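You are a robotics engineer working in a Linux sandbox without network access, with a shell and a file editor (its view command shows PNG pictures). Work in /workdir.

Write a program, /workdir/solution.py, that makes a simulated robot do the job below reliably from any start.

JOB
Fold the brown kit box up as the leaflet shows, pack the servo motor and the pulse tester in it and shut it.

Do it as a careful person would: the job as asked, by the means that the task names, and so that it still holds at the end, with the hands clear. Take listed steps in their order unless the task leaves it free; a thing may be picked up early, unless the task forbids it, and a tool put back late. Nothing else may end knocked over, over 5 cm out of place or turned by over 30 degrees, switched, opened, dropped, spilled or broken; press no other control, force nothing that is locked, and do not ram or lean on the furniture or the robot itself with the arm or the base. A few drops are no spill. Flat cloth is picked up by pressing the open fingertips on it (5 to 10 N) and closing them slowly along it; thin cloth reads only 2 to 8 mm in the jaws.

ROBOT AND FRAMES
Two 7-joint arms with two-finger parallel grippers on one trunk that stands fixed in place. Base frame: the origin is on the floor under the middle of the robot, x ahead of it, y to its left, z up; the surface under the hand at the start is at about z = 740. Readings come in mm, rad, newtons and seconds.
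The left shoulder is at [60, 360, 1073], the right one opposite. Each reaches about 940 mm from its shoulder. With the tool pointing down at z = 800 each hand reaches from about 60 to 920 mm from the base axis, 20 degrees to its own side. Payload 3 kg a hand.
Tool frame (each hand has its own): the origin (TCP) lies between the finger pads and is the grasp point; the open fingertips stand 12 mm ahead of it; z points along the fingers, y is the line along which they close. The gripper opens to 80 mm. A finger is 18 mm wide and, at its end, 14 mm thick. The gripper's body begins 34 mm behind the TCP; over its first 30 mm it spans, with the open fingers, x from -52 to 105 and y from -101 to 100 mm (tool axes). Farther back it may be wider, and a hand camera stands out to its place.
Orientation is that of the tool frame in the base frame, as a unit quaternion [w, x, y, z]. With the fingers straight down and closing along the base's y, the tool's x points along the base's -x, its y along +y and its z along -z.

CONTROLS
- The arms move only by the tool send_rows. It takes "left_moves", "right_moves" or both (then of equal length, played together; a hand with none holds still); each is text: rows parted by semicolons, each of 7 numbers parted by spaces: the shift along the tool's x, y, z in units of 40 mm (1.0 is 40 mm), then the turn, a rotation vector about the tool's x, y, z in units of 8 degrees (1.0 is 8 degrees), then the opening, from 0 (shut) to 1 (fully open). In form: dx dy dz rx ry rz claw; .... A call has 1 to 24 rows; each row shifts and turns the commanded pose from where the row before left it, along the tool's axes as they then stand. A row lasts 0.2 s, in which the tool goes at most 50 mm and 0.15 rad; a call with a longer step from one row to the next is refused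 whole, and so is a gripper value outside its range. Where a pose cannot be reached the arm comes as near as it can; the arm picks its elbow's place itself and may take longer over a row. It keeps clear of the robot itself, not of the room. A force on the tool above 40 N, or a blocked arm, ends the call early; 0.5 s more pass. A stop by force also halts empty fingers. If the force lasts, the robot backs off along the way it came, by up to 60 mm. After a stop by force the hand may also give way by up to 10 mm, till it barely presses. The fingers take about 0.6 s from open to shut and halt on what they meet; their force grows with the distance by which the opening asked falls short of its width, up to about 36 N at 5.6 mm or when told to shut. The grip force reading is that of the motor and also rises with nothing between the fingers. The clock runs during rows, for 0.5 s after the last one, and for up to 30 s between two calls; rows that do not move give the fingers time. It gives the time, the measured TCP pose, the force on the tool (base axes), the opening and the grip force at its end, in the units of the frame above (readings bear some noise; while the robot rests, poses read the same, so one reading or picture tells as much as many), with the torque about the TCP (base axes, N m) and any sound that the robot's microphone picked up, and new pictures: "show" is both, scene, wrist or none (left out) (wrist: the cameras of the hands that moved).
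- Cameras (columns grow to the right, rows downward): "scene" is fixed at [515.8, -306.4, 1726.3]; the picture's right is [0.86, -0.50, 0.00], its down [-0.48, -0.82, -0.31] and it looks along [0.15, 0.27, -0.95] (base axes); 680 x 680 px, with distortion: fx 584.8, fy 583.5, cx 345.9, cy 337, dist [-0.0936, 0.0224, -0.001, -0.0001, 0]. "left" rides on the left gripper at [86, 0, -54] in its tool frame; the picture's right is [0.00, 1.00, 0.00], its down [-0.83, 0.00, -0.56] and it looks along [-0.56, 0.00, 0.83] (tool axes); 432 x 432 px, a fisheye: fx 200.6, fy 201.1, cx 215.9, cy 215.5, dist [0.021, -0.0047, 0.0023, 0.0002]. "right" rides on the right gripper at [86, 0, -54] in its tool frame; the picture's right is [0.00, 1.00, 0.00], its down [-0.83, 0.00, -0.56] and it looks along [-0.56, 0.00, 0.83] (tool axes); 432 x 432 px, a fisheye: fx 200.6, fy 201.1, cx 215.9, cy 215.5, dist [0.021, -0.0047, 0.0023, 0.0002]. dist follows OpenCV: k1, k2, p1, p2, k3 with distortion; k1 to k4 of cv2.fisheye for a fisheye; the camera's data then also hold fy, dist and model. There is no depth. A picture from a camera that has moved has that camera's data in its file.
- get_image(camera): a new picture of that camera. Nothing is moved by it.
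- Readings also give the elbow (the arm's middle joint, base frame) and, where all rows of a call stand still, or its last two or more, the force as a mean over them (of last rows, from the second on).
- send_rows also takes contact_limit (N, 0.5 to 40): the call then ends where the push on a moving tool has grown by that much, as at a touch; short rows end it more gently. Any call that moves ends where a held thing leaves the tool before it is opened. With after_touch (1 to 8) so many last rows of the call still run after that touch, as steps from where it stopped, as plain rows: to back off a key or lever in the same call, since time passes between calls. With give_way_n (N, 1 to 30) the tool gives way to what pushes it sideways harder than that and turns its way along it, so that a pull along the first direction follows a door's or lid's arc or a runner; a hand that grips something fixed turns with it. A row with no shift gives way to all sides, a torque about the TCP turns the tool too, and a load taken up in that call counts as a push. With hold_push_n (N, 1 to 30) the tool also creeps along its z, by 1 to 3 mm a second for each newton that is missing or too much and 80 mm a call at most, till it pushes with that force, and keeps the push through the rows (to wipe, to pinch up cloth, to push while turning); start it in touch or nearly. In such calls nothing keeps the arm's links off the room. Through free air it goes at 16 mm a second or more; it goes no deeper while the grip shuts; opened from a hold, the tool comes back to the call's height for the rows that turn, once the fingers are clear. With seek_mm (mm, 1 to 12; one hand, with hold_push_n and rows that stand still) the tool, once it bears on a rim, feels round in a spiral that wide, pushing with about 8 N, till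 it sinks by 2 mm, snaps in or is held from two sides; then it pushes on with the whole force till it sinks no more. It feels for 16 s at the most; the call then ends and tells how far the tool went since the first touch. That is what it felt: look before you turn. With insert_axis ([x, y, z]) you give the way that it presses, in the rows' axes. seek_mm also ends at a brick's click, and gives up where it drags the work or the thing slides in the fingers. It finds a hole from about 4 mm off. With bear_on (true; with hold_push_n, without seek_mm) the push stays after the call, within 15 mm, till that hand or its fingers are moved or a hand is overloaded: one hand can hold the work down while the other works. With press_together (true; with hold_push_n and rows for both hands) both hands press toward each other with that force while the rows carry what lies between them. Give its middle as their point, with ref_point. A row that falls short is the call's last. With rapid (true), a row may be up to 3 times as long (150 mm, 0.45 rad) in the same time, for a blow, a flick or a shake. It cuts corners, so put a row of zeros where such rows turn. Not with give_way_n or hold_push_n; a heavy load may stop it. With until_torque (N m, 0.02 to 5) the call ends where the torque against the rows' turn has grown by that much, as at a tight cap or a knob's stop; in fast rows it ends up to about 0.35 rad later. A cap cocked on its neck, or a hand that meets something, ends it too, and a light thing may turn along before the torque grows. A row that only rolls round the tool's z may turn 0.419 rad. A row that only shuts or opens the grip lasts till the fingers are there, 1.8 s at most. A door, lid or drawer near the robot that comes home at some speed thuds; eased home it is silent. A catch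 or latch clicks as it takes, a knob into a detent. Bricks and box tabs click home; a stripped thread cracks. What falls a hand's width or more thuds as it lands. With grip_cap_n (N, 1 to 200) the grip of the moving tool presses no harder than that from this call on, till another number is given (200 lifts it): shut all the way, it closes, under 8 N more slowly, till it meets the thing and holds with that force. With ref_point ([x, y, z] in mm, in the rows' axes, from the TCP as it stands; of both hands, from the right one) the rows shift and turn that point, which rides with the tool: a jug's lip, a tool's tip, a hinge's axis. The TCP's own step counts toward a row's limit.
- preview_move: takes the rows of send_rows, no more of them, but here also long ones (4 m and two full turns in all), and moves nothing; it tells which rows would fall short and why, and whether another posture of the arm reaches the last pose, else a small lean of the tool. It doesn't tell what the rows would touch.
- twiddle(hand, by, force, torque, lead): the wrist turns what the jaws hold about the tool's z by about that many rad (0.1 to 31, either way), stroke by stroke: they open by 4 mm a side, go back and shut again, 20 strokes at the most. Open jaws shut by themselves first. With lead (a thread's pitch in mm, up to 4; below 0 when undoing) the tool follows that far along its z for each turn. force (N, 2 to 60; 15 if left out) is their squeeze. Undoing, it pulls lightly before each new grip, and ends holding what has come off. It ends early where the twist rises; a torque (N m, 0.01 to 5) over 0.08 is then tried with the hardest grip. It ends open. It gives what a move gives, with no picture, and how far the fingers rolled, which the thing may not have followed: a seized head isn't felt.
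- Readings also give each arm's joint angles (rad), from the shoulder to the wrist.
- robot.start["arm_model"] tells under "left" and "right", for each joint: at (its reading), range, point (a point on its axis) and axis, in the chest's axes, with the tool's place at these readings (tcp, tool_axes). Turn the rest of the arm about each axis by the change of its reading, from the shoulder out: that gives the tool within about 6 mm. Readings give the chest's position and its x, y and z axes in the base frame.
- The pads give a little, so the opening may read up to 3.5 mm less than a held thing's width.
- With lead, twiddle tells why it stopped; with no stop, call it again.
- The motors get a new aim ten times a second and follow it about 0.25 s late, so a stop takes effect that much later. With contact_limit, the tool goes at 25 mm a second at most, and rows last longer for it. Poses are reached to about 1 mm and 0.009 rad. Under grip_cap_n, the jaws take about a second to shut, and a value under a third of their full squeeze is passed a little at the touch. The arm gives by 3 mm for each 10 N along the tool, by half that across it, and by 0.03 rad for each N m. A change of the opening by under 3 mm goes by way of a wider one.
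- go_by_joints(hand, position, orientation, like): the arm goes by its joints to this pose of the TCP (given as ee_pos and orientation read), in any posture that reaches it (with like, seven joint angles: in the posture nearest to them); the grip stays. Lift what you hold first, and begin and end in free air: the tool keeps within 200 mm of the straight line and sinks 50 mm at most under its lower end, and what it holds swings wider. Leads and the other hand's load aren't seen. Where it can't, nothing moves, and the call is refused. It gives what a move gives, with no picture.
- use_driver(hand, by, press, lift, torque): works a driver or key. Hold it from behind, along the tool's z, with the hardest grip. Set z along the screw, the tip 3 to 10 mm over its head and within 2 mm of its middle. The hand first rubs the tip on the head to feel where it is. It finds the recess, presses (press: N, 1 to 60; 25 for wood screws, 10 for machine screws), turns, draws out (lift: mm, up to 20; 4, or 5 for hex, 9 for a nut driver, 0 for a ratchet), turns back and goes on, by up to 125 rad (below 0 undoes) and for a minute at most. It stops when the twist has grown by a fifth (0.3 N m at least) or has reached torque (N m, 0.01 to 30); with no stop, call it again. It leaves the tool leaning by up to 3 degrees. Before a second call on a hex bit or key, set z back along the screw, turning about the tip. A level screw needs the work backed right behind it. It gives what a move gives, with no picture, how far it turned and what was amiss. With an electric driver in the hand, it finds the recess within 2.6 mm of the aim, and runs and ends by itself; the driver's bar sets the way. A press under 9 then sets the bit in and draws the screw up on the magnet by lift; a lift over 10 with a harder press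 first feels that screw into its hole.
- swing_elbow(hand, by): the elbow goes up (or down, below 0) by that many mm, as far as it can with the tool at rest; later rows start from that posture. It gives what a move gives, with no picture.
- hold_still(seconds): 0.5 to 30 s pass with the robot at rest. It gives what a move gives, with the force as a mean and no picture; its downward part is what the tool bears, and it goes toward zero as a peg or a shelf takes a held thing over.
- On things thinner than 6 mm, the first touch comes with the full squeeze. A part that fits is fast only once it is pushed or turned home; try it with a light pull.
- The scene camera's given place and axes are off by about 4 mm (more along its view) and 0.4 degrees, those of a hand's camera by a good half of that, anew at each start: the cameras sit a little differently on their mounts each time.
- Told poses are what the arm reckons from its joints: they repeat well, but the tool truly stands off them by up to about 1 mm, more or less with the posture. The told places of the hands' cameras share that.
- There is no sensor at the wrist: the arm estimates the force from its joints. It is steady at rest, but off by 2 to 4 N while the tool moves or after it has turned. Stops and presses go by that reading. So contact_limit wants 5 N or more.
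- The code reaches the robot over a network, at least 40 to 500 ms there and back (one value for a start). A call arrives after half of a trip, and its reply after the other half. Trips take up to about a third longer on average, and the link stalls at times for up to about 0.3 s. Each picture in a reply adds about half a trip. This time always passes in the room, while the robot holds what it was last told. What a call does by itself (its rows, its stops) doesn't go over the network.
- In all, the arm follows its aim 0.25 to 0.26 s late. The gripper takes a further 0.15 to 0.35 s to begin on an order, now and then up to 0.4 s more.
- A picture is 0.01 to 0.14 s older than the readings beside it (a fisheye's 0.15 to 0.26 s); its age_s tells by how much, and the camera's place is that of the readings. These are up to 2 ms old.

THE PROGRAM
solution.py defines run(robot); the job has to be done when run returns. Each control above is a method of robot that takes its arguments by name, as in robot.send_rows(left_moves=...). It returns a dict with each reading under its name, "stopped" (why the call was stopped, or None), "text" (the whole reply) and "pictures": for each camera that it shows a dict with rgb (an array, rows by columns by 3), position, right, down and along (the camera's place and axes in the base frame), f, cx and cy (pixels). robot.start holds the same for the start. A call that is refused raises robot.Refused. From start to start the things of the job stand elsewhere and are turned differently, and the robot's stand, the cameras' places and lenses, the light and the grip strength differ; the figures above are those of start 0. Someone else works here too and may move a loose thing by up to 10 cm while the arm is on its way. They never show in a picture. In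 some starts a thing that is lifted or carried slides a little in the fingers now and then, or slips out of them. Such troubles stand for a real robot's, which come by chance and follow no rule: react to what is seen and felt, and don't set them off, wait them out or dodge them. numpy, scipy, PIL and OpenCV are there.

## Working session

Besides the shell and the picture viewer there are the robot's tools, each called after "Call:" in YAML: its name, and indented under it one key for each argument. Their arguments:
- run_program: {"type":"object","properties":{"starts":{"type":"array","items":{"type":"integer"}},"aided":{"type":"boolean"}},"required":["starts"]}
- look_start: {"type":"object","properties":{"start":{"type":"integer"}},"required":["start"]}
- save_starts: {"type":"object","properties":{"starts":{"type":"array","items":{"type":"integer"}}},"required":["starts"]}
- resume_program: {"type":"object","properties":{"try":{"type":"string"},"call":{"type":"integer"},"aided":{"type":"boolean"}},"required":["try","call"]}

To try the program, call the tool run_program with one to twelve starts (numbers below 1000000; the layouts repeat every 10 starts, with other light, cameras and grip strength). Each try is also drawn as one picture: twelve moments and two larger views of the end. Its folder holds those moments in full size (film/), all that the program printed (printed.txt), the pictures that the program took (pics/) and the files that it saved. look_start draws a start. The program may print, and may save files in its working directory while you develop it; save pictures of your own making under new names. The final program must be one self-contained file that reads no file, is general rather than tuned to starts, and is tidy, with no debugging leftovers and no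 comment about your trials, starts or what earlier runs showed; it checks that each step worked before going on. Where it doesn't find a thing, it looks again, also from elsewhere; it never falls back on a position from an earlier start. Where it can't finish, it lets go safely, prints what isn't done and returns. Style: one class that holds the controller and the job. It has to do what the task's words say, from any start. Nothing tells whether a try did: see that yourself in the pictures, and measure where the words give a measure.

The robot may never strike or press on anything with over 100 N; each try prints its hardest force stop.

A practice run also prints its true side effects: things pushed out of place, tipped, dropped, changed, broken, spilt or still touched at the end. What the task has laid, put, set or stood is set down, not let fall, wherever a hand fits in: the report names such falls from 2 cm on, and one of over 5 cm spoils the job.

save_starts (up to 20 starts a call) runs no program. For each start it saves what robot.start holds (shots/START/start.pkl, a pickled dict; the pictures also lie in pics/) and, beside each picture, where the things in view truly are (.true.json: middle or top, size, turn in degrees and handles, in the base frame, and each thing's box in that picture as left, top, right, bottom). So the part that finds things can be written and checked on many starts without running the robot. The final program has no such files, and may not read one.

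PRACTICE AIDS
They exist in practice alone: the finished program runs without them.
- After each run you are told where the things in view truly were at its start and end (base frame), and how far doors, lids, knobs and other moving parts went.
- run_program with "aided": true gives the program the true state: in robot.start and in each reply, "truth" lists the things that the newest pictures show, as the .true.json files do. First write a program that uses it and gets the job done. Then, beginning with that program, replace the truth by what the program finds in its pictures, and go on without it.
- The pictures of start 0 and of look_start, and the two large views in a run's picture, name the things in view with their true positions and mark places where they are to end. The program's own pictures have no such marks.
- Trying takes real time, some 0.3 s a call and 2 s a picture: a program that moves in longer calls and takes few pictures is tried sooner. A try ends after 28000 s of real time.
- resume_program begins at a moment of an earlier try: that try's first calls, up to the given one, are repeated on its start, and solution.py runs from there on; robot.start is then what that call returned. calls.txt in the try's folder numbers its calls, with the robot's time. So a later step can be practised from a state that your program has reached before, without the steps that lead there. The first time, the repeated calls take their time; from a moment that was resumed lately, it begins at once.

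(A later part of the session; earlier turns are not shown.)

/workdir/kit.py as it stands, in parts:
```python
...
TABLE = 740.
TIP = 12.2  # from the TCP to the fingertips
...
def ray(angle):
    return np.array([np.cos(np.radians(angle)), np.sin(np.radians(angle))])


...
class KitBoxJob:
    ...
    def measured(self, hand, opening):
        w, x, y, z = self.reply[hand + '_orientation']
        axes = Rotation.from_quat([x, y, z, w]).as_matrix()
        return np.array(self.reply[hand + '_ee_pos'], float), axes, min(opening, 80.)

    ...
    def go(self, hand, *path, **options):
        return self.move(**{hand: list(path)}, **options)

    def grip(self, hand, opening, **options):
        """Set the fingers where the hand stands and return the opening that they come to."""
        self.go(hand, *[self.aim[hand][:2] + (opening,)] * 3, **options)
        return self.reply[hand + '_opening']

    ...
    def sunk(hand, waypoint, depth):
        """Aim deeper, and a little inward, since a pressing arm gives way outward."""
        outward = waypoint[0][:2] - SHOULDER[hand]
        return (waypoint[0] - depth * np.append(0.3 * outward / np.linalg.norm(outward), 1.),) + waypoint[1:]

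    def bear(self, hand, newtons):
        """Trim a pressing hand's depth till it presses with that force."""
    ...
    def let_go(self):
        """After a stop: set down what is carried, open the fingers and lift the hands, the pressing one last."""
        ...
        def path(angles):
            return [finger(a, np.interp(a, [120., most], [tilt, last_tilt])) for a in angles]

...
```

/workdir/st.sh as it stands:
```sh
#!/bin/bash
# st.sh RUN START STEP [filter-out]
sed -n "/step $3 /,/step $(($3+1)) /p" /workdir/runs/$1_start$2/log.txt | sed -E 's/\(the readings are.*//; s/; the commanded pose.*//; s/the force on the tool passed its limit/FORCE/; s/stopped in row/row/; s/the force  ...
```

```bash
cd /workdir; ./st.sh 051 211 6 | cut -c1-130 | awk 'NR<70 || NR%4==0' | head -100
```

```text
=== step 6 at call 110: lock the front wall
  [111 t=260] press>approach r[ 579.1 -187.6  806.2] F[ 0.  -0.6  0.4] o80 
  [112 t=262] press>approach r[ 579.4 -188.4  760.8] F[-1.3  0.2  0.8] o80 
  [113 t=263] lock_front>press r[ 578.3 -188.9  755.1] F[-2.7 -2.1 11.6] o80 
  [114 t=264] press>bear r[ 578.3 -188.9  755. ] F[-1.5 -2.2 18. ] o80 
  [115 t=264] press>bear r[ 578.3 -188.9  755. ] F[ 0.8 -1.8 22. ] o80 
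  [116 t=268] lock_front>approach l[619.5  48.8 865.5] F[-0.2  1.6 -1.5] o41 
  [117 t=270] lock_front>approach l[620.2  48.4 820.3] F[ 1.3 -0.8 -1.8] o41 
  [118 t=273] lock_front l[621.5 -49.5 799.6] F[0.1 6.6 7.7] o41 
  [119 t=274] lock_front>ease l[621.5 -49.7 797.6] F[-0.1  5.9 12.4] o41 
  [120 t=276] lock_front>ease F[1.5 3.9 5.2] 
  [121 t=277] lock_front>ease l[621.2 -50.9 792.9] F[-2.   2.4  7.7] o41 
  [122 t=278] lock_front>ease l[621.  -51.  787.5] F[-0.4  0.6  3.7] o41 
  [123 t=279] lock_front>ease l[620.7 -51.3 783.4] F[-1.5 -2.   5.3] o41 
  [124 t=281] lock_front>ease l[620.4 -50.6 779.4] F[ 0.1 -1.1  4.3] o38 
  [125 t=282] lock_front>ease l[619.5 -49.9 775.7] F[ 0.3 -0.4  1.8] o33 
  [126 t=283] lock_front>ease l[619.8 -48.3 775.4] F[-2.4 -1.7  3.2] o26 
  [127 t=284] lock_front>ease l[619.5 -46.6 773.8] F[-0.8 -2.7  3.6] o20 
  [128 t=285] lock_front>ease l[619.5 -44.2 772.1] F[-1.2 -2.5  1.8] o14 
  [129 t=287] lock_front>grip l[619.7 -42.1 771.7] F[-1.4  1.4  3.5] o9 cap200 
  [130 t=288] lock_front>grip l[619.7 -42.3 771.8] F[-0.7  1.6 -0.1] o10 cap5 
  [131 t=290] lock_front l[621.1 -42.3 760.2] F[0.2 3.5 7. ] o10 
  [132 t=291] lock_front>bear l[621.1 -42.4 760. ] F[ 2.   4.1 17. ] o10 
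  [133 t=292] lock_front>grip l[621.1 -42.4 759.9] F[ 1.9  4.  17.1] o10 cap8 
  [134 t=293] lock_front>bear l[621.  -42.4 759.8] F[ 3.   3.2 21.8] o10 
  [135 t=295] lock_front>grip l[621.  -42.4 759.7] F[ 3.1  3.5 21.8] o10 cap4 
  [136 t=296] lock_front>bear l[620.9 -42.5 759.5] F[ 2.4  2.5 27. ] o10 
  [137 t=297] lock_front>grip l[620.8 -42.6 759. ] F[ 2.3  3.4 27.6] o11 cap2 
  [138 t=298] lock_front>grip l[620.8 -42.6 759. ] F[ 1.6  4.3 28.5] o10 cap10 
  [139 t=299] lock_front>grip l[620.8 -42.6 759. ] F[ 1.9  3.9 28.5] o10 cap5 
  [140 t=300] lock_front>grip l[620.8 -42.6 759. ] F[ 3.1  4.2 29.3] o10 cap3 
  [141 t=302] lock_front>grip l[620.7 -42.6 759. ] F[ 3.5  3.8 28.5] o10 cap2 
  [142 t=303] lock_front>grip l[620.7 -42.6 759. ] F[ 2.5  4.1 28.5] o10 cap10 
  [143 t=304] lock_front>grip l[620.7 -42.6 759. ] F[ 2.1  3.9 28.5] o10 cap5 
  [144 t=305] lock_front>grip l[620.7 -42.6 759. ] F[ 2.   3.7 28.3] o10 cap3 
  [145 t=306] lock_front>grip l[620.7 -42.6 759. ] F[ 1.4  3.6 28.6] o10 cap2 
  [146 t=307] lock_front>grip l[620.6 -42.6 759. ] F[ 1.   3.7 29. ] o10 cap10 
  [147 t=309] lock_front>grip l[620.6 -42.6 759. ] F[ 1.   3.7 29. ] o10 cap5 
  [148 t=310] lock_front>grip l[620.6 -42.6 759. ] F[ 0.8  3.9 28.7] o10 cap3 
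  [149 t=311] lock_front>grip l[620.6 -42.6 759. ] F[ 0.3  4.  28.9] o10 cap2 
  [150 t=312] lock_front>grip l[620.6 -42.6 759. ] F[ 0.4  4.7 28.9] o10 cap10 
  [151 t=313] lock_front>grip l[620.6 -42.6 759. ] F[ 0.8  4.4 28.7] o10 cap5 
  [152 t=314] lock_front>grip l[620.5 -42.6 759. ] F[-0.1  3.9 28.7] o10 cap3 
  [153 t=316] lock_front>grip l[620.5 -42.7 759. ] F[-0.2  3.6 28.4] o10 cap2 
  [154 t=317] lock_front>grip l[620.5 -42.6 759. ] F[ 0.1  4.  28.2] o10 cap10 
  [155 t=318] lock_front>grip l[620.5 -42.6 759. ] F[ 0.3  4.3 28.6] o10 cap5 
  [156 t=320] lock_front>grip l[620.5 -42.7 759. ] F[ 0.2  4.8 28.6] o10 cap3 
  [157 t=321] lock_front>grip l[620.5 -42.7 759. ] F[ 0.2  4.8 28.8] o10 cap2 
  [158 t=322] lock_front>grip l[620.4 -42.7 759. ] F[ 0.5  5.3 31. ] o10 cap10 
  [159 t=323] lock_front>grip l[620.4 -42.7 759. ] F[-0.6  3.8 30.8] o10 cap5 
  [160 t=324] lock_front>grip l[620.4 -42.7 759. ] F[-0.7  4.2 30.5] o10 cap3 
  [161 t=326] lock_front l[620.2 -42.5 759.5] F[-0.6  2.9  0.7] o10 
  [162 t=327] lock_front>grip l[620.  -43.6 761.1] F[-1.9 -1.3  0.6] o30 cap200 
  [163 t=329] fly>rise l[620.  -43.7 901. ] F[-0.8  1.7 -0.4] o30 r[ 576.4 -189.4  902.1] F[ 1.5  0.  -2.3] o80 
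BOX [ 596.5 -114.    -7.3] fs=82 ns=80 ffe=85 nfe=86 fbe=86 nbe=86 fw=55 wt=8 iw=96 cpu 4.9
ERR [-0.5 -1.  -0.3] wt:-31 iw:+27 
  [167 t=342] press>approach r[ 588.  -175.   805.7] F[-0.5  1.   0.1] o80 
  [168 t=344] press>approach r[ 588.5 -175.4  761.1] F[-0.3  0.   0.4] o80 
  [169 t=345] lock_front>press r[ 587.4 -176.3  755.1] F[-1.6 -1.8 10. ] o80 
  [170 t=346] press>bear r[ 587.4 -176.3  755. ] F[ 2.5 -1.5 17.5] o80 
  [171 t=347] press>bear r[ 587.4 -176.3  754.9] F[ 1.4 -2.2 22.4] o80 
  [172 t=350] lock_front>approach l[653.5  17.6 841.3] F[1.6 1.4 0.8] o41 
  [173 t=352] lock_front>approach l[653.1  18.1 796.1] F[0.  1.6 0. ] o41 
  [174 t=354] lock_front l[646.1 -43.5 796.1] F[0.3 3.3 2.6] o41 
  [175 t=355] lock_front>ease l[646.2 -44.4 792.3] F[2.3 2.  3.7] o41 
  [176 t=356] lock_front>ease l[645.9 -44.4 788.8] F[1.9 1.8 3.9] o41 
  [177 t=356] lock_front>ease l[645.7 -44.7 785.9] F[-0.2  4.   5.3] o41 
  [178 t=358] lock_front>ease l[645.5 -44.3 782.2] F[1.3 0.8 4. ] o41 
  [179 t=359] lock_front>ease l[645.4 -43.6 779.3] F[-0.2  3.2  4.7] o38 
  [182 t=363] lock_front>ease l[647.2 -41.6 776. ] F[ 1.  -0.1  2. ] o29 row 1 (left): the held thing left the tool
  [186 t=368] lock_front>ease l[647.4 -35.8 771.9] F[-2.  -1.5 -0.2] o17 
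  [190 t=379] lock_front>bear l[647.4 -36.1 771.2] F[-9.   7.4 23.3] o9 
  [194 t=383] lock_front>grip l[647.8 -36.5 771.2] F[-7.1  6.3 26.4] o9 cap2 
  [198 t=388] lock_front>grip l[648.  -36.7 771.2] F[-6.2  4.9 26.5] o9 cap2 
  [202 t=393] lock_front>grip l[648.2 -36.9 771.1] F[-5.1  4.5 26.6] o9 cap2 
  [206 t=397] lock_front>grip l[648.4 -37.  771.1] F[-4.8  3.9 26.6] o9 cap2 
  [210 t=402] lock_front>grip l[648.3 -37.2 770.9] F[-4.4  3.3 26.8] o9 cap2 
  [214 t=407] lock_front>grip l[648.5 -37.3 770.9] F[-3.9  2.7 25.9] o9 cap2 
  [218 t=411] lock_front l[648.5 -37.4 770.9] F[-3.   0.2 16.6] o9 
ERR [-0.3  0.3 -0.2] wt:-36 iw:+30 
  [226 t=431] press>bear r[ 593.1 -179.7  754.9] F[ 0.7 -1.3 20.2] o80 
  [230 t=439] lock_front>ease l[651.1 -48.3 793.2] F[ 1.7 -2.   4.4] o41 
  [234 t=444] lock_front>ease l[651.1 -46.6 777.9] F[-0.3 -1.6  2.3] o37 
  [238 t=448] lock_front>ease l[652.3 -42.9 772.9] F[-0.6  1.1 -1.4] o20 
  [242 t=454] lock_front>grip l[652.5 -39.9 772.1] F[-0.4 -0.4  0.8] o9 cap5 
  [246 t=459] lock_front>bear l[652.2 -39.2 758.9] F[ 3.   0.7 22.9] o9 
  [250 t=463] lock_front l[651.6 -39.1 760.5] F[ 0.4 -0.9 -1.9] o10 
ERR [0.1 0.2 0. ] ffe:-4 nfe:-4 wt:-11 iw:-11 
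```

```bash
cd /workdir; cat > tl1.py <<'E'
import glob,re,sys,numpy as np
for r in sorted(sum([glob.glob('runs/'+g+'_start*') for g in sys.argv[1:]],[])):
    try: t=open(r+'/log.txt',errors='ignore').read()
    except: continue
    m=re.search(r'=== step 6 .*?(?==== step 7|\Z)',t,re.S)
    if not m: continue
    pre=re.findall(r'ERR (\[.*?\])',t[:m.start()]); box=re.findall(r'BOX (\[.*?\])',t[:m.start()])
    out=[]
    for a in re.split(r'\nBOX',m.group())[:-1]:
        L=[l for l in a.split('\n') if re.search(r'lock_front>(grip|bear)',l)]
        k=[i for i,l in enumerate(L) if 'click' in l]
        n=sum('grip' in l for l in L)-3
        l=L[k[-1]] if k else L[-2] if len(L)>1 else ''
        q=re.search(r'l\[(.*?)\] F\[(.*?)\] o(\d+)',l)
        out.append(('OK' if k else 'no')+f' n{n} '+(f"z{q.group(1).split()[2]} F[{' '.join(q.group(2).split())}] o{q.group(3)}" if q else ''))
    print(r[5:],pre[-1] if pre else '',' | '.join(out))
E
python tl1.py 041 043 047 051
```

```text
041_start30 [-0.2  0.5 -0.5] OK n3 z757.6 F[0.7 3.3 24.7] o10
041_start31 [ 0.7 -0.1  0.1] OK n3 z757.5 F[3.5 -0.9 24.2] o11
041_start32 [-0.1 -0.7 -0.7] OK n10 z757.7 F[-1.6 3.7 23.9] o11
041_start33 [ 0.9 -1.6  0.1] OK n4 z758.3 F[6.2 2. 27.6] o10
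041_start34 [ 1.1 -0.9 -0.7] no n18 z758.6 F[2.7 3.3 27.1] o11 | OK n3 z757.3 F[2.5 1. 23.5] o11
041_start35 [0.4 0.1 0.2] OK n3 z757.9 F[2.7 2.8 26.2] o10
041_start36 [-0.1  0.   0.4] OK n4 z757.4 F[0.7 -0.1 28.5] o10
041_start37 [-0.8 -0.2 -0.4] OK n3 z756.6 F[5.6 0.7 29.3] o10
041_start38 [-0.7 -0.7  0.2] OK n3 z757.6 F[3.3 8.8 26.4] o10
041_start39 [-0.2  0.7 -0.5] OK n3 z757.5 F[-0.8 4.6 26.2] o10
043_start50 [ 0.3 -1.2  0.1] no n26 z758.9 F[0.4 2.2 26.] o11 | OK n3 z758.1 F[2.8 -1.2 23.4] o10
043_start51 [-0.2 -0.4 -0.2] OK n3 z757.8 F[2.6 -0.1 25.9] o11
043_start52 [0.7 0.1 0.3] OK n3 z757.5 F[3.4 3.1 23.7] o11
043_start54 [ 1.1  0.7 -0.2] OK n4 z757.3 F[0.5 3.4 27.8] o10
043_start55 [ 1.  -0.5 -0.6] OK n3 z757.7 F[4.4 4.5 26.] o10
043_start56 [0.9 0.6 0.3] OK n10 z757.8 F[4.8 -3.1 26.5] o10
043_start57 [ 0.1  1.7 -0.3] OK n5 z757.4 F[-0.3 -0.6 28.5] o11
043_start58 [ 0.7 -1.5 -0.1] OK n3 z757.9 F[5. 2.1 26.8] o10
043_start59 [-0.4 -0.3 -0.5] OK n4 z757.8 F[0.6 1.1 29.] o11
047_start53 [ 0.3 -0.6 -0.5] OK n3 z757.9 F[7.7 0.3 23.3] o10
047_start60 [-0.2 -0.1  0.3] OK n3 z758.2 F[-3. 1. 26.8] o11
047_start61 [ 0.4 -0.2 -0.5] no n26 z760.8 F[2.2 -0.4 24.8] o9 | OK n3 z757.6 F[5.9 -0.2 26.9] o9
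047_start62 [-0.3 -0.4  0. ] OK n1 z757.5 F[4.2 5.3 18.8] o10
047_start64 [ 1.1  0.8 -0.2] OK n3 z757.5 F[3.4 1.9 26.] o11
047_start65 [-0.8 -1.   0.1] OK n3 z757.4 F[2.4 -2.7 25.6] o10
047_start66 [-0.6  0.9  0.2] OK n3 z757.7 F[-0.4 2.7 23.5] o10
047_start67 [ 0.2  0.5 -0.4] OK n3 z757.7 F[4.7 3.7 25.6] o11
047_start68 [ 0.3 -0.4 -0.6] OK n7 z757.9 F[1.4 3.6 25.3] o10
047_start69 [ 0.6 -0.   0.1] OK n3 z757.5 F[2.1 -0.4 26.] o10
051_start10 [ 0.7 -0.2 -0.7] no n26 z771. F[-3.3 7.1 25.8] o9 | OK n3 z756.7 F[5. 0.1 26.4] o10
051_start203 [-0.  -0.6 -0.3] OK n5 z757.6 F[2.1 -0.4 25.] o11
051_start211 [-0.5 -0.   0. ] no n26 z759. F[-0.7 4.2 30.5] o10 | no n26 z770.9 F[-3.8 2. 25.5] o9 | OK n3 z757.8 F[3. -1.2 25.] o10
051_start214 [ 0.4  1.5 -0.1] OK n3 z757.9 F[0.9 2.8 24.8] o10
051_start245 [ 0.8 -0.8  0.1] OK n4 z757.5 F[2.4 -0.2 26.4] o11
051_start247 [ 0.1 -0.3  0.4] OK n3 z757.6 F[2. 5.9 23.2] o11
051_start251 [-0.8 -0.2  0.3] OK n4 z758.1 F[3.1 2.7 24.7] o10
051_start257 [ 0.3 -0.3 -0.1] OK n6 z757.6 F[-0.3 0.2 27.8] o10
051_start258 [-0.8 -0.6  0.5] OK n5 z758.1 F[1.4 1.3 24.6] o9
051_start62 [-1.   0.2  0. ] OK n3 z757.6 F[6.6 2.4 24.1] o10
```

```bash
cd /workdir; ./st.sh 051 10 6 | cut -c1-130 | awk 'NR>7 && (NR<28 || NR>46)' | head -48; ./st.sh 051 211 6 | cut -c1-130 | sed -n '70,82p'; ls runs/051_start10 | head -50 | tr '\n' ' '; grep -an '^BOX' runs/051_start211/log.txt | sed -n 8,14p | cut -c1-140
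```

```text
  [105 t=241] lock_front l[622.4 -47.4 799.6] F[-1.   5.6  8.1] o40 
  [106 t=242] lock_front>ease l[622.4 -47.5 797.4] F[-1.8  7.2 12.5] o41 
  [107 t=244] lock_front>ease F[-0.2  3.9  7.6] 
  [108 t=245] lock_front>ease l[622.2 -48.9 793.3] F[-0.3  4.  10.3] o41 
  [109 t=247] lock_front>ease F[0.2 2.6 7.1] 
  [110 t=248] lock_front>ease l[621.3 -49.9 787.7] F[-0.2  3.2  6.2] o41 
  [111 t=249] lock_front>ease l[621.1 -49.1 784.4] F[-1.3  0.9  4.7] o41 
  [112 t=251] lock_front>ease l[621.4 -48.1 781. ] F[-2.3  1.6  2.7] o37 row 2 (left): the held thing left the tool
  [113 t=252] lock_front>ease l[620.8 -46.9 777.2] F[-1.2  1.6  3.7] o37 
  [114 t=253] lock_front>ease l[620.8 -45.5 774.7] F[-2.5  1.3  1.2] o47 
  [115 t=254] lock_front>ease l[621.2 -44.  774.1] F[-1.2  3.3  4.6] o26 
  [116 t=255] lock_front>ease l[621.3 -41.2 773.6] F[-0.6  1.9  0.5] o20 row 1 (left): the held thing left the tool
  [117 t=256] lock_front>ease l[621.3 -41.2 773.6] F[0.5 3.9 1.4] o20 
  [118 t=257] lock_front>ease l[621.  -40.  772.1] F[-1.6  2.3  1.8] o18 
  [119 t=259] lock_front>grip l[620.9 -39.6 771.7] F[-1.7  4.1 -1.3] o9 cap200 
  [120 t=260] lock_front>grip l[620.9 -39.6 771.7] F[-1.7  3.9 -1. ] o9 cap5 
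  [121 t=262] lock_front l[621.1 -39.8 771.3] F[-9.7 13.3 30.2] o9 
  [122 t=263] lock_front>bear l[621.2 -39.9 771.3] F[-10.7  11.5  21.4] o9 
  [123 t=264] lock_front>grip l[621.3 -40.1 771.3] F[-10.2  10.9  21.2] o9 cap8 
  [124 t=265] lock_front>grip l[621.4 -40.3 771.4] F[-9.9 10.5 20.8] o9 cap4 
  [144 t=289] lock_front>grip l[622.9 -41.8 770.9] F[-4.3  8.  26.2] o9 cap5 
  [145 t=290] lock_front>grip l[623.  -41.8 770.8] F[-4.2  8.  26. ] o9 cap3 
  [146 t=291] lock_front>grip l[622.8 -42.  771. ] F[-4.   7.7 26.1] o9 cap2 
  [147 t=292] lock_front>grip l[622.8 -42.  771. ] F[-3.8  7.6 26.1] o9 cap10 
  [148 t=293] lock_front>grip l[622.9 -42.1 771. ] F[-3.6  7.2 25.9] o9 cap5 
  [149 t=294] lock_front>grip l[622.9 -42.1 771. ] F[-3.3  7.1 25.8] o9 cap3 
  [150 t=295] lock_front l[622.9 -42.1 771. ] F[-2.3  4.2 17. ] o9 
  [151 t=297] lock_front>grip l[623.  -42.6 771.6] F[-1.5  2.2  2. ] o30 cap200 
  [152 t=299] fly>rise l[621.1 -39.7 901.7] F[0.2 4.6 0.2] o30 r[ 577.6 -186.   902.7] F[-2.3 -1.6 -0.5] o80 
BOX [ 583.5 -127.7   -0.3] fs=81 ns=83 ffe=85 nfe=85 fbe=84 nbe=85 fw=56 wt=6 iw=97 cpu 4.9
ERR [ 0.5  0.3 -0.3] fw:+4 wt:-28 iw:+27 
  [156 t=312] press>approach r[ 583.7 -189.9  806. ] F[-0.1 -0.4  0. ] o80 
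  [157 t=314] press>approach r[ 583.6 -190.1  760.9] F[-1.1 -1.9 -1. ] o80 
  [158 t=315] lock_front>press r[ 582.7 -189.7  755.2] F[ 0.3 -3.6  8.2] o80 
  [159 t=316] press>bear r[ 582.7 -189.7  755. ] F[ 1.2 -5.1 20.9] o80 
  [160 t=320] lock_front>approach l[623.6  10.6 842. ] F[0.4 1.9 1.3] o41 
  [161 t=321] lock_front>approach l[624.   10.8 796.5] F[-0.4  1.6 -0.6] o41 
  [162 t=323] lock_front l[624.1 -51.5 797. ] F[1.7 4.3 3.9] o41 
  [163 t=324] lock_front>ease l[624.  -52.5 792.4] F[1.  4.3 5.9] o41 
  [164 t=325] lock_front>ease l[623.7 -52.2 788.6] F[1.5 3.2 5. ] o41 
  [165 t=326] lock_front>ease l[623.4 -52.3 784.3] F[0.3 3.  4.1] o41 
  [166 t=327] lock_front>ease l[623.6 -51.6 782.1] F[0.4 2.7 5.7] o41 
  [167 t=328] lock_front>ease l[623.6 -51.8 779.6] F[0.8 2.9 6.5] o37 
  [168 t=329] lock_front>ease l[623.5 -51.7 777.8] F[0.8 0.5 6.4] o32 
  [169 t=331] lock_front>ease l[623.8 -50.3 776.4] F[1.  1.9 2.1] o41 row 1 (left): the held thing left the tool
  [170 t=332] lock_front>ease l[624.  -48.4 775. ] F[1.2 0.7 3.8] o26 
  [171 t=334] lock_front>ease l[624.4 -44.8 773.5] F[0.8 3.2 1.8] o16 
  [172 t=335] lock_front>ease l[624.5 -43.8 771.5] F[ 0.7  3.2 -0.9] o14 
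  [180 t=360] lock_front>ease l[645.3 -42.4 778.1] F[-1.2  1.2  0. ] o32 row 1 (left): the held thing left the tool
  [181 t=361] lock_front>ease l[646.6 -42.3 777.1] F[-3.   1.8  3. ] o32 
  [182 t=363] lock_front>ease l[647.2 -41.6 776. ] F[ 1.  -0.1  2. ] o29 row 1 (left): the held thing left the tool
  [183 t=364] lock_front>ease l[647.2 -39.8 773.9] F[-0.5  0.2  2. ] o26 
  [184 t=366] lock_front>ease l[646.5 -38.3 772.8] F[ 0.3 -1.3  1.8] o23 row 1 (left): the held thing left the tool
  [185 t=367] lock_front>ease l[646.5 -38.1 772.8] F[-0.6  0.1  3.9] o20 
  [186 t=368] lock_front>ease l[647.4 -35.8 771.9] F[-2.  -1.5 -0.2] o17 
  [187 t=374] lock_front>grip l[647.3 -35.8 771.4] F[-0.3 -0.7 -1.6] o9 cap200 
  [188 t=376] lock_front>grip l[647.3 -35.9 771.4] F[-1.1  0.6 -2.6] o9 cap5 
  [189 t=378] lock_front l[647.3 -36.1 771.2] F[-6.5  6.6 28. ] o9 
  [190 t=379] lock_front>bear l[647.4 -36.1 771.2] F[-9.   7.4 23.3] o9 
  [191 t=380] lock_front>grip l[647.6 -36.3 771.2] F[-8.1  7.1 23.5] o9 cap8 
  [192 t=381] lock_front>grip l[647.7 -36.4 771.2] F[-8.   6.6 23. ] o9 cap4 
box_0010_x.pkl box_0023_x.pkl box_0034_x.pkl box_0047_x.pkl box_0068_x.pkl box_0087_x.pkl box_0098_x.pkl box_0155_x.pkl box_0187_x.pkl box_0193_x.pkl box_0201_x.pkl box_0215_x.pkl box_0226_x.pkl box_0238_x.pkl box_0242_x.pkl box_0250_x.pkl box_0262_x.pkl box_0273_x.pkl box_0287_x.pkl box_0302_x.pkl box_0328_x.pkl box_0347_x.pkl box_0354_x.pkl calls.txt film film.png item_0007_p.pkl item_0007_s.pkl item_0189_p.pkl item_0189_s.pkl item_0191_p.pkl item_0191_s.pkl item_0240_p.pkl item_0240_s.pkl item_0289_p.pkl item_0289_s.pkl item_0292_s.pkl item_0305_s.pkl item_0307_p.pkl item_0317_p.pkl item_0331_p.pkl joints.txt log.txt pics printed.txt solution.py top_01.pkl top_02.pkl top_03.pkl top_04.pkl 195:BOX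 [ 596.5 -114.    -7.3] fs=82 ns=80 ffe=85 nfe=86 fbe=86 nbe=86 fw=55 wt=8 iw=96 cpu 4.9
253:BOX [ 601.7 -117.7   -7.2] fs=82 ns=82 ffe=85 nfe=86 fbe=86 nbe=86 fw=55 wt=4 iw=100 cpu 5.0
287:BOX [ 602.1 -117.8   -7. ] fs=90 ns=89 ffe=85 nfe=86 fbe=86 nbe=86 fw=89 wt=68 iw=89 cpu 6.7
305:BOX [ 602.3 -118.1   -7. ] fs=90 ns=89 ffe=85 nfe=86 fbe=86 nbe=86 fw=89 wt=68 iw=89 cpu 0.3
315:BOX [572.7 -40.3  -0.1] fs=90 ns=89 ffe=85 nfe=86 fbe=86 nbe=86 fw=89 wt=68 iw=89 cpu 0.4
331:BOX [573.3 -39.8   0.3] fs=90 ns=89 ffe=85 nfe=86 fbe=86 nbe=86 fw=89 wt=68 iw=89 bw=38 lid=11 cpu 2.9
345:BOX [573.4 -39.2   0.6] fs=91 ns=89 ffe=85 nfe=86 fbe=86 nbe=86 fw=90 wt=69 iw=89 lid=7 cpu 2.3
```

```bash
cd /workdir; cp solution.py stub.py; sed -n '118,122p' runs/051_start10/calls.txt | cut -c1-200; cat > solution.py <<'E'
import sys; sys.path.insert(0,'/workdir')
from kit import *
def run(robot):
    j=KitBoxJob(robot); j.box=np.array([583.,-127.,0.])
    def say(t): r=j.reply; print(t,r['left_ee_pos'],r['left_wrist_force'],r['left_torque'],r['left_opening'],r['left_gripper_force'],r['stopped'],re.findall('heard:.*',r['text']))
    say('start'); print([(t['name'][14:],t['now']) for t in robot.start.get('truth',[]) if 'now' in t])
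    def pics(n):
        ims=[]
        for c in('left','right','scene'):
            r=robot.get_image(camera=c); ims.append(cv2.resize(r['pictures'][c]['rgb'][:,:,::-1],(680,680)))
            print([(t['name'][14:],t['now']) for t in r.get('truth',[]) if 'now' in t])
        cv2.imwrite('my%d.png'%n,np.hstack(ims))
    pics(0)
    j.aim['left']=j.measured('left',0.)
    p,a,_=j.aim['left']
    for cap in (5.,2.): j.grip('left',0.,grip_cap_n=cap); say('cap%s'%cap)
    for d in (2,4,6):
        j.go('left',(p-d*Z,a,0.),step=2.5); say('down%d'%d)
    j.grip('left',13.,grip_cap_n=5.); say('open13')
    j.grip('left',0.,grip_cap_n=5.); say('shut')
    pics(1)
E
```

```text
118 257.3 s send_rows
119 258.9 s send_rows
120 260.1 s send_rows
121 262.0 s send_rows
122 263.0 s send_rows
```

Call:
resume_program:
  try: "051_start10"
  call: 120
  aided: true

```text
start 10: the program ran to its end; ended at 271 s after 13 calls; force stops 0; side effects: kit box is still touched; kit box front is still touched; kit box inner is still touched; picture: runs/052_start10/film.png
truly, at the start (base frame, mm): brown kit box middle [680.0, -113.0, 741.0], turned 177.0 degrees; servo motor middle [675.0, 140.0, 750.0], turned 103.0 degrees; brown kit box inside top [680.0, -115.0, 743.0], turned 177.0 degrees; pulse tester middle [881.0, 118.0, 750.0], turned -160.0 degrees; brown kit box back wall middle [675.0, -224.0, 741.0], turned to -0.0 degrees (shut 90.0, open 0.0); brown kit box right back ear middle [569.0, -218.0, 741.0], turned to 0.0 degrees (shut 90.0, open 0.0); brown kit box right side middle [574.0, -108.0, 741.0], turned to 0.0 degrees (shut 90.0, open 0.0); brown kit box lid middle [670.0, -329.0, 741.0], turned to 0.0 degrees (shut 90.0, open 0.0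); brown kit box right lid wing middle [574.0, -328.0, 741.0], turned to 0.0 degrees (shut 90.0, open 0.0); brown kit box left back ear middle [780.0, -228.0, 741.0], turned to 0.0 degrees (shut 90.0, open 0.0); brown kit box left lid wing middle [765.0, -336.0, 741.0], turned to 0.0 degrees (shut 90.0, open 0.0); brown kit box left side middle [785.0, -118.0, 741.0], turned to 0.0 degrees (shut 90.0, open 0.0); clogged carbon filter middle [660.0, 310.0, 754.0], turned -99.0 degrees; brown kit box lid flap middle [666.0, -430.0, 741.0], turned to 0.0 degrees (shut 90.0, open 0.0); brown kit box front wall middle [685.0, -2.0, 741.0], turned to -0.0 degrees (shut 90.0, open 0.0); brown kit box right front ear middle [579.0, 4.0, 741.0], turned to -0.0 degrees (shut 90.0, open 0.0)
truly, at the end (base frame, mm): brown kit box middle [578.0, -124.0, 742.0], turned 179.0 degrees; servo motor middle [675.0, 140.0, 750.0], turned 103.0 degrees; brown kit box inside top [578.0, -125.0, 743.0], turned 179.0 degrees; pulse tester middle [881.0, 118.0, 750.0], turned -160.0 degrees; brown kit box inner wall middle [579.0, -43.0, 769.0], turned to 120.9 degrees (shut 90.0, open 0.0); brown kit box front wall middle [579.0, -37.0, 766.0], turned to 90.6 degrees (shut 90.0, open 0.0); brown kit box wall top middle [579.0, -41.0, 791.0], turned to 58.3 degrees (shut 90.0, open 0.0); brown kit box back wall middle [577.0, -234.0, 742.0], turned to -0.1 degrees (shut 90.0, open 0.0); brown kit box left back ear middle [632.0, -211.0, 767.0], turned to 82.8 degrees (shut 90.0, open 0.0); brown kit box right back ear middle [521.0, -209.0, 767.0], turned to 84.9 degrees (shut 90.0, open 0.0); brown kit box left side middle [660.0, -125.0, 766.0], turned to 87.8 degrees (shut 90.0, open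 0.0); brown kit box right side middle [495.0, -123.0, 766.0], turned to 87.8 degrees (shut 90.0, open 0.0); brown kit box lid middle [575.0, -340.0, 742.0], turned to 0.1 degrees (shut 90.0, open 0.0); brown kit box left lid wing middle [671.0, -344.0, 742.0], turned to 0.0 degrees (shut 90.0, open 0.0); brown kit box right lid wing middle [480.0, -342.0, 741.0], turned to -0.0 degrees (shut 90.0, open 0.0); brown kit box lid flap middle [574.0, -441.0, 742.0], turned to 0.0 degrees (shut 90.0, open 0.0)
truly, parts that move: brown kit box back wall turns from 90 (shut) to 0 (open) degrees: -0 at the start, -1.9 to 0.3 on the way, -0.1 at the end; brown kit box right back ear turns from 90 (shut) to 0 (open) degrees: 0 at the start, -29 to 166.4 on the way, 84.9 at the end; brown kit box right side turns from 90 (shut) to 0 (open) degrees: 0 at the start, 0 to 147.4 on the way, 87.8 at the end; brown kit box lid turns from 90 (shut) to 0 (open) degrees: 0 at the start, -0.9 to 0.3 on the way, 0.1 at the end; brown kit box right lid wing turns from 90 (shut) to 0 (open) degrees: 0 at the start, 0 to 0 on the way, -0 at the end; brown kit box left back ear turns from 90 (shut) to 0 (open) degrees: 0 at the start, -28 to 162.6 on the way, 82.8 at the end; brown kit box left lid wing turns from 90 (shut) to 0 (open) degrees: 0 at the start, 0 to 0 on the way, 0 at the end; brown kit box left side turns from 90 (shut) to 0 (open) degrees: 0 at the start, 0 to 147 on the way, 87.8 at the end
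.7, 3.9, -1.0] [-0.24, 0.02, 0.1] 8.7 28.4 None []
[('left front ear', 90.0), ('inner wall', 121.3), ('front wall', 90.6), ('wall top', 58.0), ('back wall', -0.1), ('left back ear', 82.9), ('right back ear', 85.0), ('left side', 87.7), ('right front ear', 90.0), ('right side', 87.7), ('lid', 0.0), ('left lid wing', 0.0)]
[('left front ear', 90.0), ('inner wall', 121.3), ('front wall', 90.6), ('wall top', 58.0), ('back wall', -0.1), ('left back ear', 82.9), ('right back ear', 85.0), ('left side', 87.7), ('right front ear', 90.0), ('right side', 87.7), ('lid', 0.0), ('left lid wing', 0.0)]
[('left front ear', 90.0), ('inner wall', 121.2), ('front wall', 90.6), ('wall top', 58.1), ('back wall', -0.1), ('left back ear', 82.9), ('right back ear', 85.0), ('left side', 87.7), ('right front ear', 90.0), ('right side', 87.7), ('lid', 0.0), ('left lid wing', 0.0)]
[('inner wall', 121.2), ('front wall', 90.6), ('wall top', 58.1), ('back wall', -0.1), ('left back ear', 82.9), ('right back ear', 85.0), ('left side', 87.7), ('right side', 87.7), ('lid', 0.0), ('left lid wing', 0.0), ('right lid wing', -0.0), ('lid flap', 0.0)]
cap5.0 [620.8, -39.6, 771.6] [-1.8, 3.7, -1.0] [-0.26, 0.02, 0.1] 8.7 28.3 None []
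cap2.0 [620.8, -39.7, 771.6] [-1.7, 3.6, -1.0] [-0.25, 0.03, 0.1] 8.7 28.5 None []
down2 [620.8, -39.7, 771.6] [-3.1, 4.5, 2.7] [-0.28, 0.05, 0.1] 8.7 28.6 None []
down4 [620.8, -39.7, 771.6] [-4.7, 5.8, 7.0] [-0.28, 0.07, 0.06] 8.7 28.2 None []
down6 [620.8, -39.7, 771.6] [-6.2, 7.0, 10.8] [-0.3, 0.05, 0.1] 8.7 28.1 None []
open13 [620.9, -40.1, 771.9] [-1.9, 4.1, -0.5] [-0.56, -0.18, 0.21] 13.3 2.4 None []
shut [620.8, -40.0, 771.7] [-1.2, 4.3, -0.4] [-0.43, -0.16, 0.3] 8.7 18.7 None []
[('inner wall', 121.0), ('front wall', 90.6), ('wall top', 58.1), ('back wall', -0.1), ('left back ear', 82.8), ('right back ear', 84.9), ('left side', 87.8), ('right side', 87.8), ('lid', 0.1), ('left lid wing', 0.0), ('right lid wing', -0.0), ('lid flap', 0.0)]
[('inner wall', 121.0), ('front wall', 90.6), ('wall top', 58.2), ('back wall', -0.1), ('left back ear', 82.8), ('right back ear', 84.9), ('left side', 87.8), ('right side', 87.8), ('lid', 0.1), ('left lid wing', 0.0), ('right lid wing', -0.0), ('lid flap', 0.0)]
[('inner wall', 120.9), ('front wall', 90.6), ('wall top', 58.3), ('back wall', -0.1), ('left back ear', 82.8), ('right back ear', 84.9), ('left side', 87.8), ('right side', 87.8), ('lid', 0.1), ('left lid wing', 0.0), ('right lid wing', -0.0), ('lid flap', 0.0)]
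```

```bash
cd /workdir; for r in 043_start50 047_start61 041_start34 051_start211; do grep -a -m1 'lock_front>grip.*cap200' runs/$r/log.txt | cut -c1-100; done; cat > tlock.py <<'E'
import sys; sys.path.insert(0,'/workdir')
from kit import *
def trial(robot,gaps,newtons=24.):
    j=KitBoxJob(robot)
    def ang():
        T={t['name'][14:]:t['now'] for t in robot.get_image(camera='left').get('truth',[]) if 'now' in t}
        a=[T.get(n,0) for n in('front wall','wall top','inner wall')]
        return a,'tip %.1f'%(48*ray(a[0])[0]+7*ray(a[0]+a[1])[0]+48*ray(sum(a))[0])
    def say(t): r=j.reply; print(t,r['left_ee_pos'][2],r['left_wrist_force'],r['left_opening'],r['left_gripper_force'],r['stopped'] or '',j.clicks,*ang())
    say('start'); j.aim['left']=j.measured('left',0.); p,a,_=j.aim['left']
    at=lambda h,o:(np.append(p[:2],TABLE+TIP+h),a,o)
    for g in gaps:
        j.grip('left',g,grip_cap_n=200.); say('gap%s'%g)
        j.go('left',at(10.,g),j.sunk('left',at(7.,g),4.),step=2.5); j.bear('left',newtons); say('  press')
        if j.clicks: break
        j.go('left',at(10.,g),step=5.)
    j.let_go()
E
cat > solution.py <<'E'
import sys; sys.path.insert(0,'/workdir')
import tlock
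def run(robot): tlock.trial(robot,[9.,9.5,10.,10.5,11.,11.5,12.,13.])
E
```

```text
  [118 t=256] lock_front>grip l[619.5 -41.  771.7] F[-1.3  2.   0.4] o9 cap200 
  [131 t=334] lock_front>grip l[619.6 -41.3 772.3] F[-0.9  1.5  1. ] o9 cap200 
  [154 t=348] lock_front>grip l[621.4 -40.8 772. ] F[0.4 4.1 4.4] o9 cap200 
  [129 t=287] lock_front>grip l[619.7 -42.1 771.7] F[-1.4  1.4  3.5] o9 cap200 
```

Call:
resume_program:
  try: "051_start211"
  call: 129
  aided: true

```text
start 211: the program ran to its end; ended at 349 s after 63 calls; force stops 0; side effects: kit box front is still touched; kit box inner is still touched; kit box right back ear is still touched; picture: runs/053_start211/film.png
truly, at the start (base frame, mm): brown kit box middle [742.0, -58.0, 741.0], turned -178.0 degrees; servo motor middle [632.0, 201.0, 750.0], turned 151.0 degrees; brown kit box inside top [742.0, -59.0, 743.0], turned -178.0 degrees; pulse tester middle [740.0, 195.0, 750.0], turned -61.0 degrees; clogged carbon filter middle [660.0, 360.0, 754.0], turned -99.0 degrees; white knob nut middle [800.0, 465.0, 823.0], turned -90.0 degrees; brown kit box right back ear middle [641.0, -172.0, 741.0], turned to 0.0 degrees (shut 90.0, open 0.0); brown kit box inner wall middle [735.0, 107.0, 741.0], turned to 0.0 degrees (shut 90.0, open 0.0); brown kit box right side middle [636.0, -62.0, 741.0], turned to 0.0 degrees (shut 90.0, open 0.0); brown kit box right lid wing middle [655.0, -281.0, 741.0], turned to 0.0 degrees (shut 90.0, open 0.0); brown kit box wall top middle [736.0, 80.0, 741.0], turned to -0.0 degrees (shut 90.0, open 0.0); brown kit box right front ear middle [632.0, 51.0, 741.0], turned to -0.0 degrees (shut 90.0, open 0.0); brown kit box front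 wall middle [737.0, 53.0, 741.0], turned to -0.0 degrees (shut 90.0, open 0.0); absorber grille middle [800.0, 540.0, 822.0], turned -90.0 degrees; brown kit box back wall middle [746.0, -168.0, 741.0], turned to -0.0 degrees (shut 90.0, open 0.0); brown kit box lid middle [750.0, -274.0, 741.0], turned to 0.0 degrees (shut 90.0, open 0.0)
truly, at the end (base frame, mm): brown kit box middle [579.0, -104.0, 859.0], turned -179.0 degrees; servo motor middle [632.0, 201.0, 750.0], turned 151.0 degrees; brown kit box inside top [579.0, -106.0, 861.0], turned -179.0 degrees; pulse tester middle [739.0, 226.0, 750.0], turned -61.0 degrees; brown kit box inner wall middle [578.0, -45.0, 915.0], turned to 85.6 degrees (shut 90.0, open 0.0); brown kit box front wall middle [578.0, -20.0, 900.0], turned to 81.4 degrees (shut 90.0, open 0.0); brown kit box wall top middle [578.0, -23.0, 926.0], turned to 38.1 degrees (shut 90.0, open 0.0); brown kit box right back ear middle [524.0, -193.0, 868.0], turned to 86.6 degrees (shut 90.0, open 0.0); brown kit box left back ear middle [636.0, -194.0, 868.0], turned to 81.7 degrees (shut 90.0, open 0.0); brown kit box back wall middle [580.0, -213.0, 838.0], turned to -2.2 degrees (shut 90.0, open 0.0); brown kit box left side middle [662.0, -108.0, 884.0], turned to 86.8 degrees (shut 90.0, open 0.0); brown kit box right front ear middle [525.0, -27.0, 900.0], turned to 88.6 degrees (shut 90.0, open 0.0); brown kit box right side middle [496.0, -109.0, 883.0], turned to 86.8 degrees (shut 90.0, open 0.0); brown kit box lid middle [582.0, -315.0, 813.0], turned to -1.0 degrees (shut 90.0, open 0.0); brown kit box right lid wing middle [486.0, -319.0, 812.0], turned to 0.0 degrees (shut 90.0, open 0.0); brown kit box left lid wing middle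 [677.0, -318.0, 813.0], turned to 0.0 degrees (shut 90.0, open 0.0)
truly, parts that move: brown kit box right back ear turns from 90 (shut) to 0 (open) degrees: 0 at the start, -28.1 to 166.7 on the way, 86.6 at the end; brown kit box inner wall turns from 90 (shut) to 0 (open) degrees: 0 at the start, 0 to 121.7 on the way, 85.6 at the end; brown kit box right side turns from 90 (shut) to 0 (open) degrees: 0 at the start, 0 to 147.2 on the way, 86.8 at the end; brown kit box right lid wing turns from 90 (shut) to 0 (open) degrees: 0 at the start, 0 to 0 on the way, 0 at the end; brown kit box wall top turns from 90 (shut) to 0 (open) degrees: -0 at the start, -0.2 to 70.6 on the way, 38.1 at the end; brown kit box right front ear turns from 90 (shut) to 0 (open) degrees: -0 at the start, -28.1 to 157.5 on the way, 88.6 at the end; brown kit box front wall turns from 90 (shut) to 0 (open) degrees: -0 at the start, -0 to 93.3 on the way, 81.4 at the end; brown kit box back wall turns from 90 (shut) to 0 (open) degrees: -0 at the start, -2.2 to 1 on the way, -2.2 at the end
start 771.4 [-1.4, 1.4, 3.5] 8.7 32.9  0 [90.6, 57.6, 121.6] tip -6.6
gap9.0 771.7 [-3.2, -1.4, -0.4] 10.8 5.0  0 [90.5, 54.3, 121.2] tip -9.5
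  press 759.9 [0.9, 4.5, 21.1] 10.1 6.2  0 [90.5, 58.8, 119.3] tip -7.6
gap9.5 762.1 [0.1, 1.9, -0.5] 9.6 4.3  0 [90.5, 59.4, 119.4] tip -7.1
  press 759.7 [0.7, 1.6, 23.0] 9.8 4.6  0 [90.3, 63.1, 115.9] tip -7.1
gap10.0 761.7 [1.4, -0.5, -0.6] 9.4 2.5  0 [90.4, 63.0, 116.6] tip -6.6
  press 758.8 [-1.2, 0.2, 21.8] 9.8 4.1  0 [89.9, 70.6, 109.2] tip -6.8
gap10.5 761.6 [-1.1, 2.0, 0.0] 10.1 2.1  0 [90.2, 64.1, 114.4] tip -7.6
  press 759.1 [-0.5, 3.6, 23.8] 10.7 3.8  0 [89.9, 69.5, 109.0] tip -7.8
gap11.0 761.8 [-1.6, 0.8, -0.4] 10.9 2.4  0 [90.1, 63.5, 114.0] tip -8.4
  press 758.9 [-1.2, 3.9, 24.1] 11.3 4.0  0 [89.8, 69.7, 107.9] tip -8.6
gap11.5 762.1 [0.3, 1.9, -1.4] 11.7 2.2  0 [90.0, 62.8, 113.6] tip -9.2
  press 759.1 [-1.5, -0.8, 22.1] 12.0 3.6  0 [89.7, 69.9, 106.9] tip -9.2
gap12.0 762.0 [-0.4, 0.4, 0.3] 11.6 1.3  0 [89.8, 67.7, 109.2] tip -9.1
  press 758.9 [-0.7, 0.6, 23.2] 11.7 2.9  0 [89.7, 69.9, 107.3] tip -8.9
gap13.0 761.8 [-0.3, 1.2, 0.1] 12.6 2.4  0 [89.9, 63.4, 111.9] tip -10.2
  press 759.1 [1.5, 0.8, 22.4] 13.3 2.1  0 [89.7, 69.6, 105.5] tip -10.6
```

```bash
cd /workdir; grep -a -m1 'lock_front>grip.*cap200' runs/051_start251/log.txt | cut -c1-100; python - <<'E'
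s=open('tlock.py').read()
s=s.replace("return a,'tip","return a,[T.get(n) for n in('left side','right side','left front ear','right front ear')],'tip")
s=s.replace("    j.let_go()\n","")
open('tlock.py','w').write(s)
E
cat > solution.py <<'E'
import sys; sys.path.insert(0,'/workdir')
import tlock
def run(robot): tlock.trial(robot,[11.,10.5,10.,9.7,9.4,9.,8.5],28.)
E
```

```text
  [133 t=304] lock_front>grip l[619.7 -41.7 771.2] F[0.6 0.3 0. ] o9 cap200 
```

Call:
resume_program:
  try: "051_start10"
  call: 120
  aided: true

```text
start 10: the program ran to its end; ended at 282 s after 23 calls; force stops 0; side effects: kit box is still touched; kit box front is still touched; kit box inner is still touched; kit box roll is still touched; picture: runs/054_start10/film.png
truly, at the start (base frame, mm): brown kit box middle [680.0, -113.0, 741.0], turned 177.0 degrees; servo motor middle [675.0, 140.0, 750.0], turned 103.0 degrees; brown kit box inside top [680.0, -115.0, 743.0], turned 177.0 degrees; pulse tester middle [881.0, 118.0, 750.0], turned -160.0 degrees; brown kit box back wall middle [675.0, -224.0, 741.0], turned to -0.0 degrees (shut 90.0, open 0.0); brown kit box right back ear middle [569.0, -218.0, 741.0], turned to 0.0 degrees (shut 90.0, open 0.0); brown kit box right side middle [574.0, -108.0, 741.0], turned to 0.0 degrees (shut 90.0, open 0.0); brown kit box lid middle [670.0, -329.0, 741.0], turned to 0.0 degrees (shut 90.0, open 0.0); brown kit box right lid wing middle [574.0, -328.0, 741.0], turned to 0.0 degrees (shut 90.0, open 0.0); brown kit box left back ear middle [780.0, -228.0, 741.0], turned to 0.0 degrees (shut 90.0, open 0.0); brown kit box left lid wing middle [765.0, -336.0, 741.0], turned to 0.0 degrees (shut 90.0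, open 0.0); brown kit box left side middle [785.0, -118.0, 741.0], turned to 0.0 degrees (shut 90.0, open 0.0); clogged carbon filter middle [660.0, 310.0, 754.0], turned -99.0 degrees; brown kit box lid flap middle [666.0, -430.0, 741.0], turned to 0.0 degrees (shut 90.0, open 0.0); brown kit box front wall middle [685.0, -2.0, 741.0], turned to -0.0 degrees (shut 90.0, open 0.0); brown kit box right front ear middle [579.0, 4.0, 741.0], turned to -0.0 degrees (shut 90.0, open 0.0)
truly, at the end (base frame, mm): brown kit box middle [577.0, -123.0, 742.0], turned 179.0 degrees; servo motor middle [675.0, 140.0, 750.0], turned 103.0 degrees; brown kit box inside top [577.0, -125.0, 743.0], turned 179.0 degrees; pulse tester middle [881.0, 118.0, 750.0], turned -160.0 degrees; brown kit box front wall middle [578.0, -36.0, 766.0], turned to 89.5 degrees (shut 90.0, open 0.0); brown kit box inner wall middle [578.0, -43.0, 767.0], turned to 99.1 degrees (shut 90.0, open 0.0); brown kit box back wall middle [575.0, -234.0, 742.0], turned to -0.4 degrees (shut 90.0, open 0.0); brown kit box wall top middle [578.0, -40.0, 790.0], turned to 80.4 degrees (shut 90.0, open 0.0); brown kit box left back ear middle [631.0, -211.0, 767.0], turned to 82.7 degrees (shut 90.0, open 0.0); brown kit box right back ear middle [520.0, -208.0, 767.0], turned to 84.8 degrees (shut 90.0, open 0.0); brown kit box left side middle [659.0, -124.0, 766.0], turned to 88.7 degrees (shut 90.0, open 0.0); brown kit box right side middle [495.0, -122.0, 766.0], turned to 88.7 degrees (shut 90.0, open 0.0); brown kit box lid middle [574.0, -340.0, 742.0], turned to 0.0 degrees (shut 90.0, open 0.0); brown kit box left lid wing middle [669.0, -344.0, 742.0], turned to 0.0 degrees (shut 90.0, open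 0.0); brown kit box right lid wing middle [478.0, -341.0, 742.0], turned to -0.0 degrees (shut 90.0, open 0.0); brown kit box lid flap middle [572.0, -440.0, 742.0], turned to 0.0 degrees (shut 90.0, open 0.0)
truly, parts that move: brown kit box back wall turns from 90 (shut) to 0 (open) degrees: -0 at the start, -0.5 to 1.1 on the way, -0.4 at the end; brown kit box right back ear turns from 90 (shut) to 0 (open) degrees: 0 at the start, 0 to 85 on the way, 84.8 at the end; brown kit box right side turns from 90 (shut) to 0 (open) degrees: 0 at the start, 0 to 88.7 on the way, 88.7 at the end; brown kit box lid turns from 90 (shut) to 0 (open) degrees: 0 at the start, 0 to 0 on the way, 0 at the end; brown kit box right lid wing turns from 90 (shut) to 0 (open) degrees: 0 at the start, 0 to 0 on the way, -0 at the end; brown kit box left back ear turns from 90 (shut) to 0 (open) degrees: 0 at the start, 0 to 82.9 on the way, 82.7 at the end; brown kit box left lid wing turns from 90 (shut) to 0 (open) degrees: 0 at the start, 0 to 0 on the way, 0 at the end; brown kit box left side turns from 90 (shut) to 0 (open) degrees: 0 at the start, 0 to 88.7 on the way, 88.7 at the end
start 771.7 [-1.7, 3.9, -1.0] 8.7 28.4  0 [90.6, 58.0, 121.3] [87.7, 87.7, None, None] tip -6.6
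gap11.0 772.9 [-1.6, 2.5, 0.8] 22.8 0.9  0 [89.1, 48.1, 111.5] [87.6, 87.6, None, None] tip -21.8
  press 758.7 [-0.2, 4.4, 25.6] 12.2 6.3  0 [90.0, 61.5, 114.3] [88.0, 88.0, None, None] tip -9.7
gap10.5 761.7 [-0.5, 6.1, -0.8] 10.6 5.1  0 [90.5, 57.0, 120.2] [87.8, 87.8, None, None] tip -8.2
  press 757.7 [0.3, 4.3, 26.9] 10.6 4.9  0 [89.7, 73.3, 105.5] [88.5, 88.5, None, None] tip -7.7
gap10.0 761.6 [-1.0, 4.1, -0.7] 9.9 2.0  0 [90.0, 68.3, 110.9] [88.3, 88.3, None, None] tip -7.2
  press 757.1 [-0.3, 5.0, 28.7] 10.3 3.9  2 [89.5, 80.4, 99.1] [88.7, 88.7, None, None] tip -7.3
```

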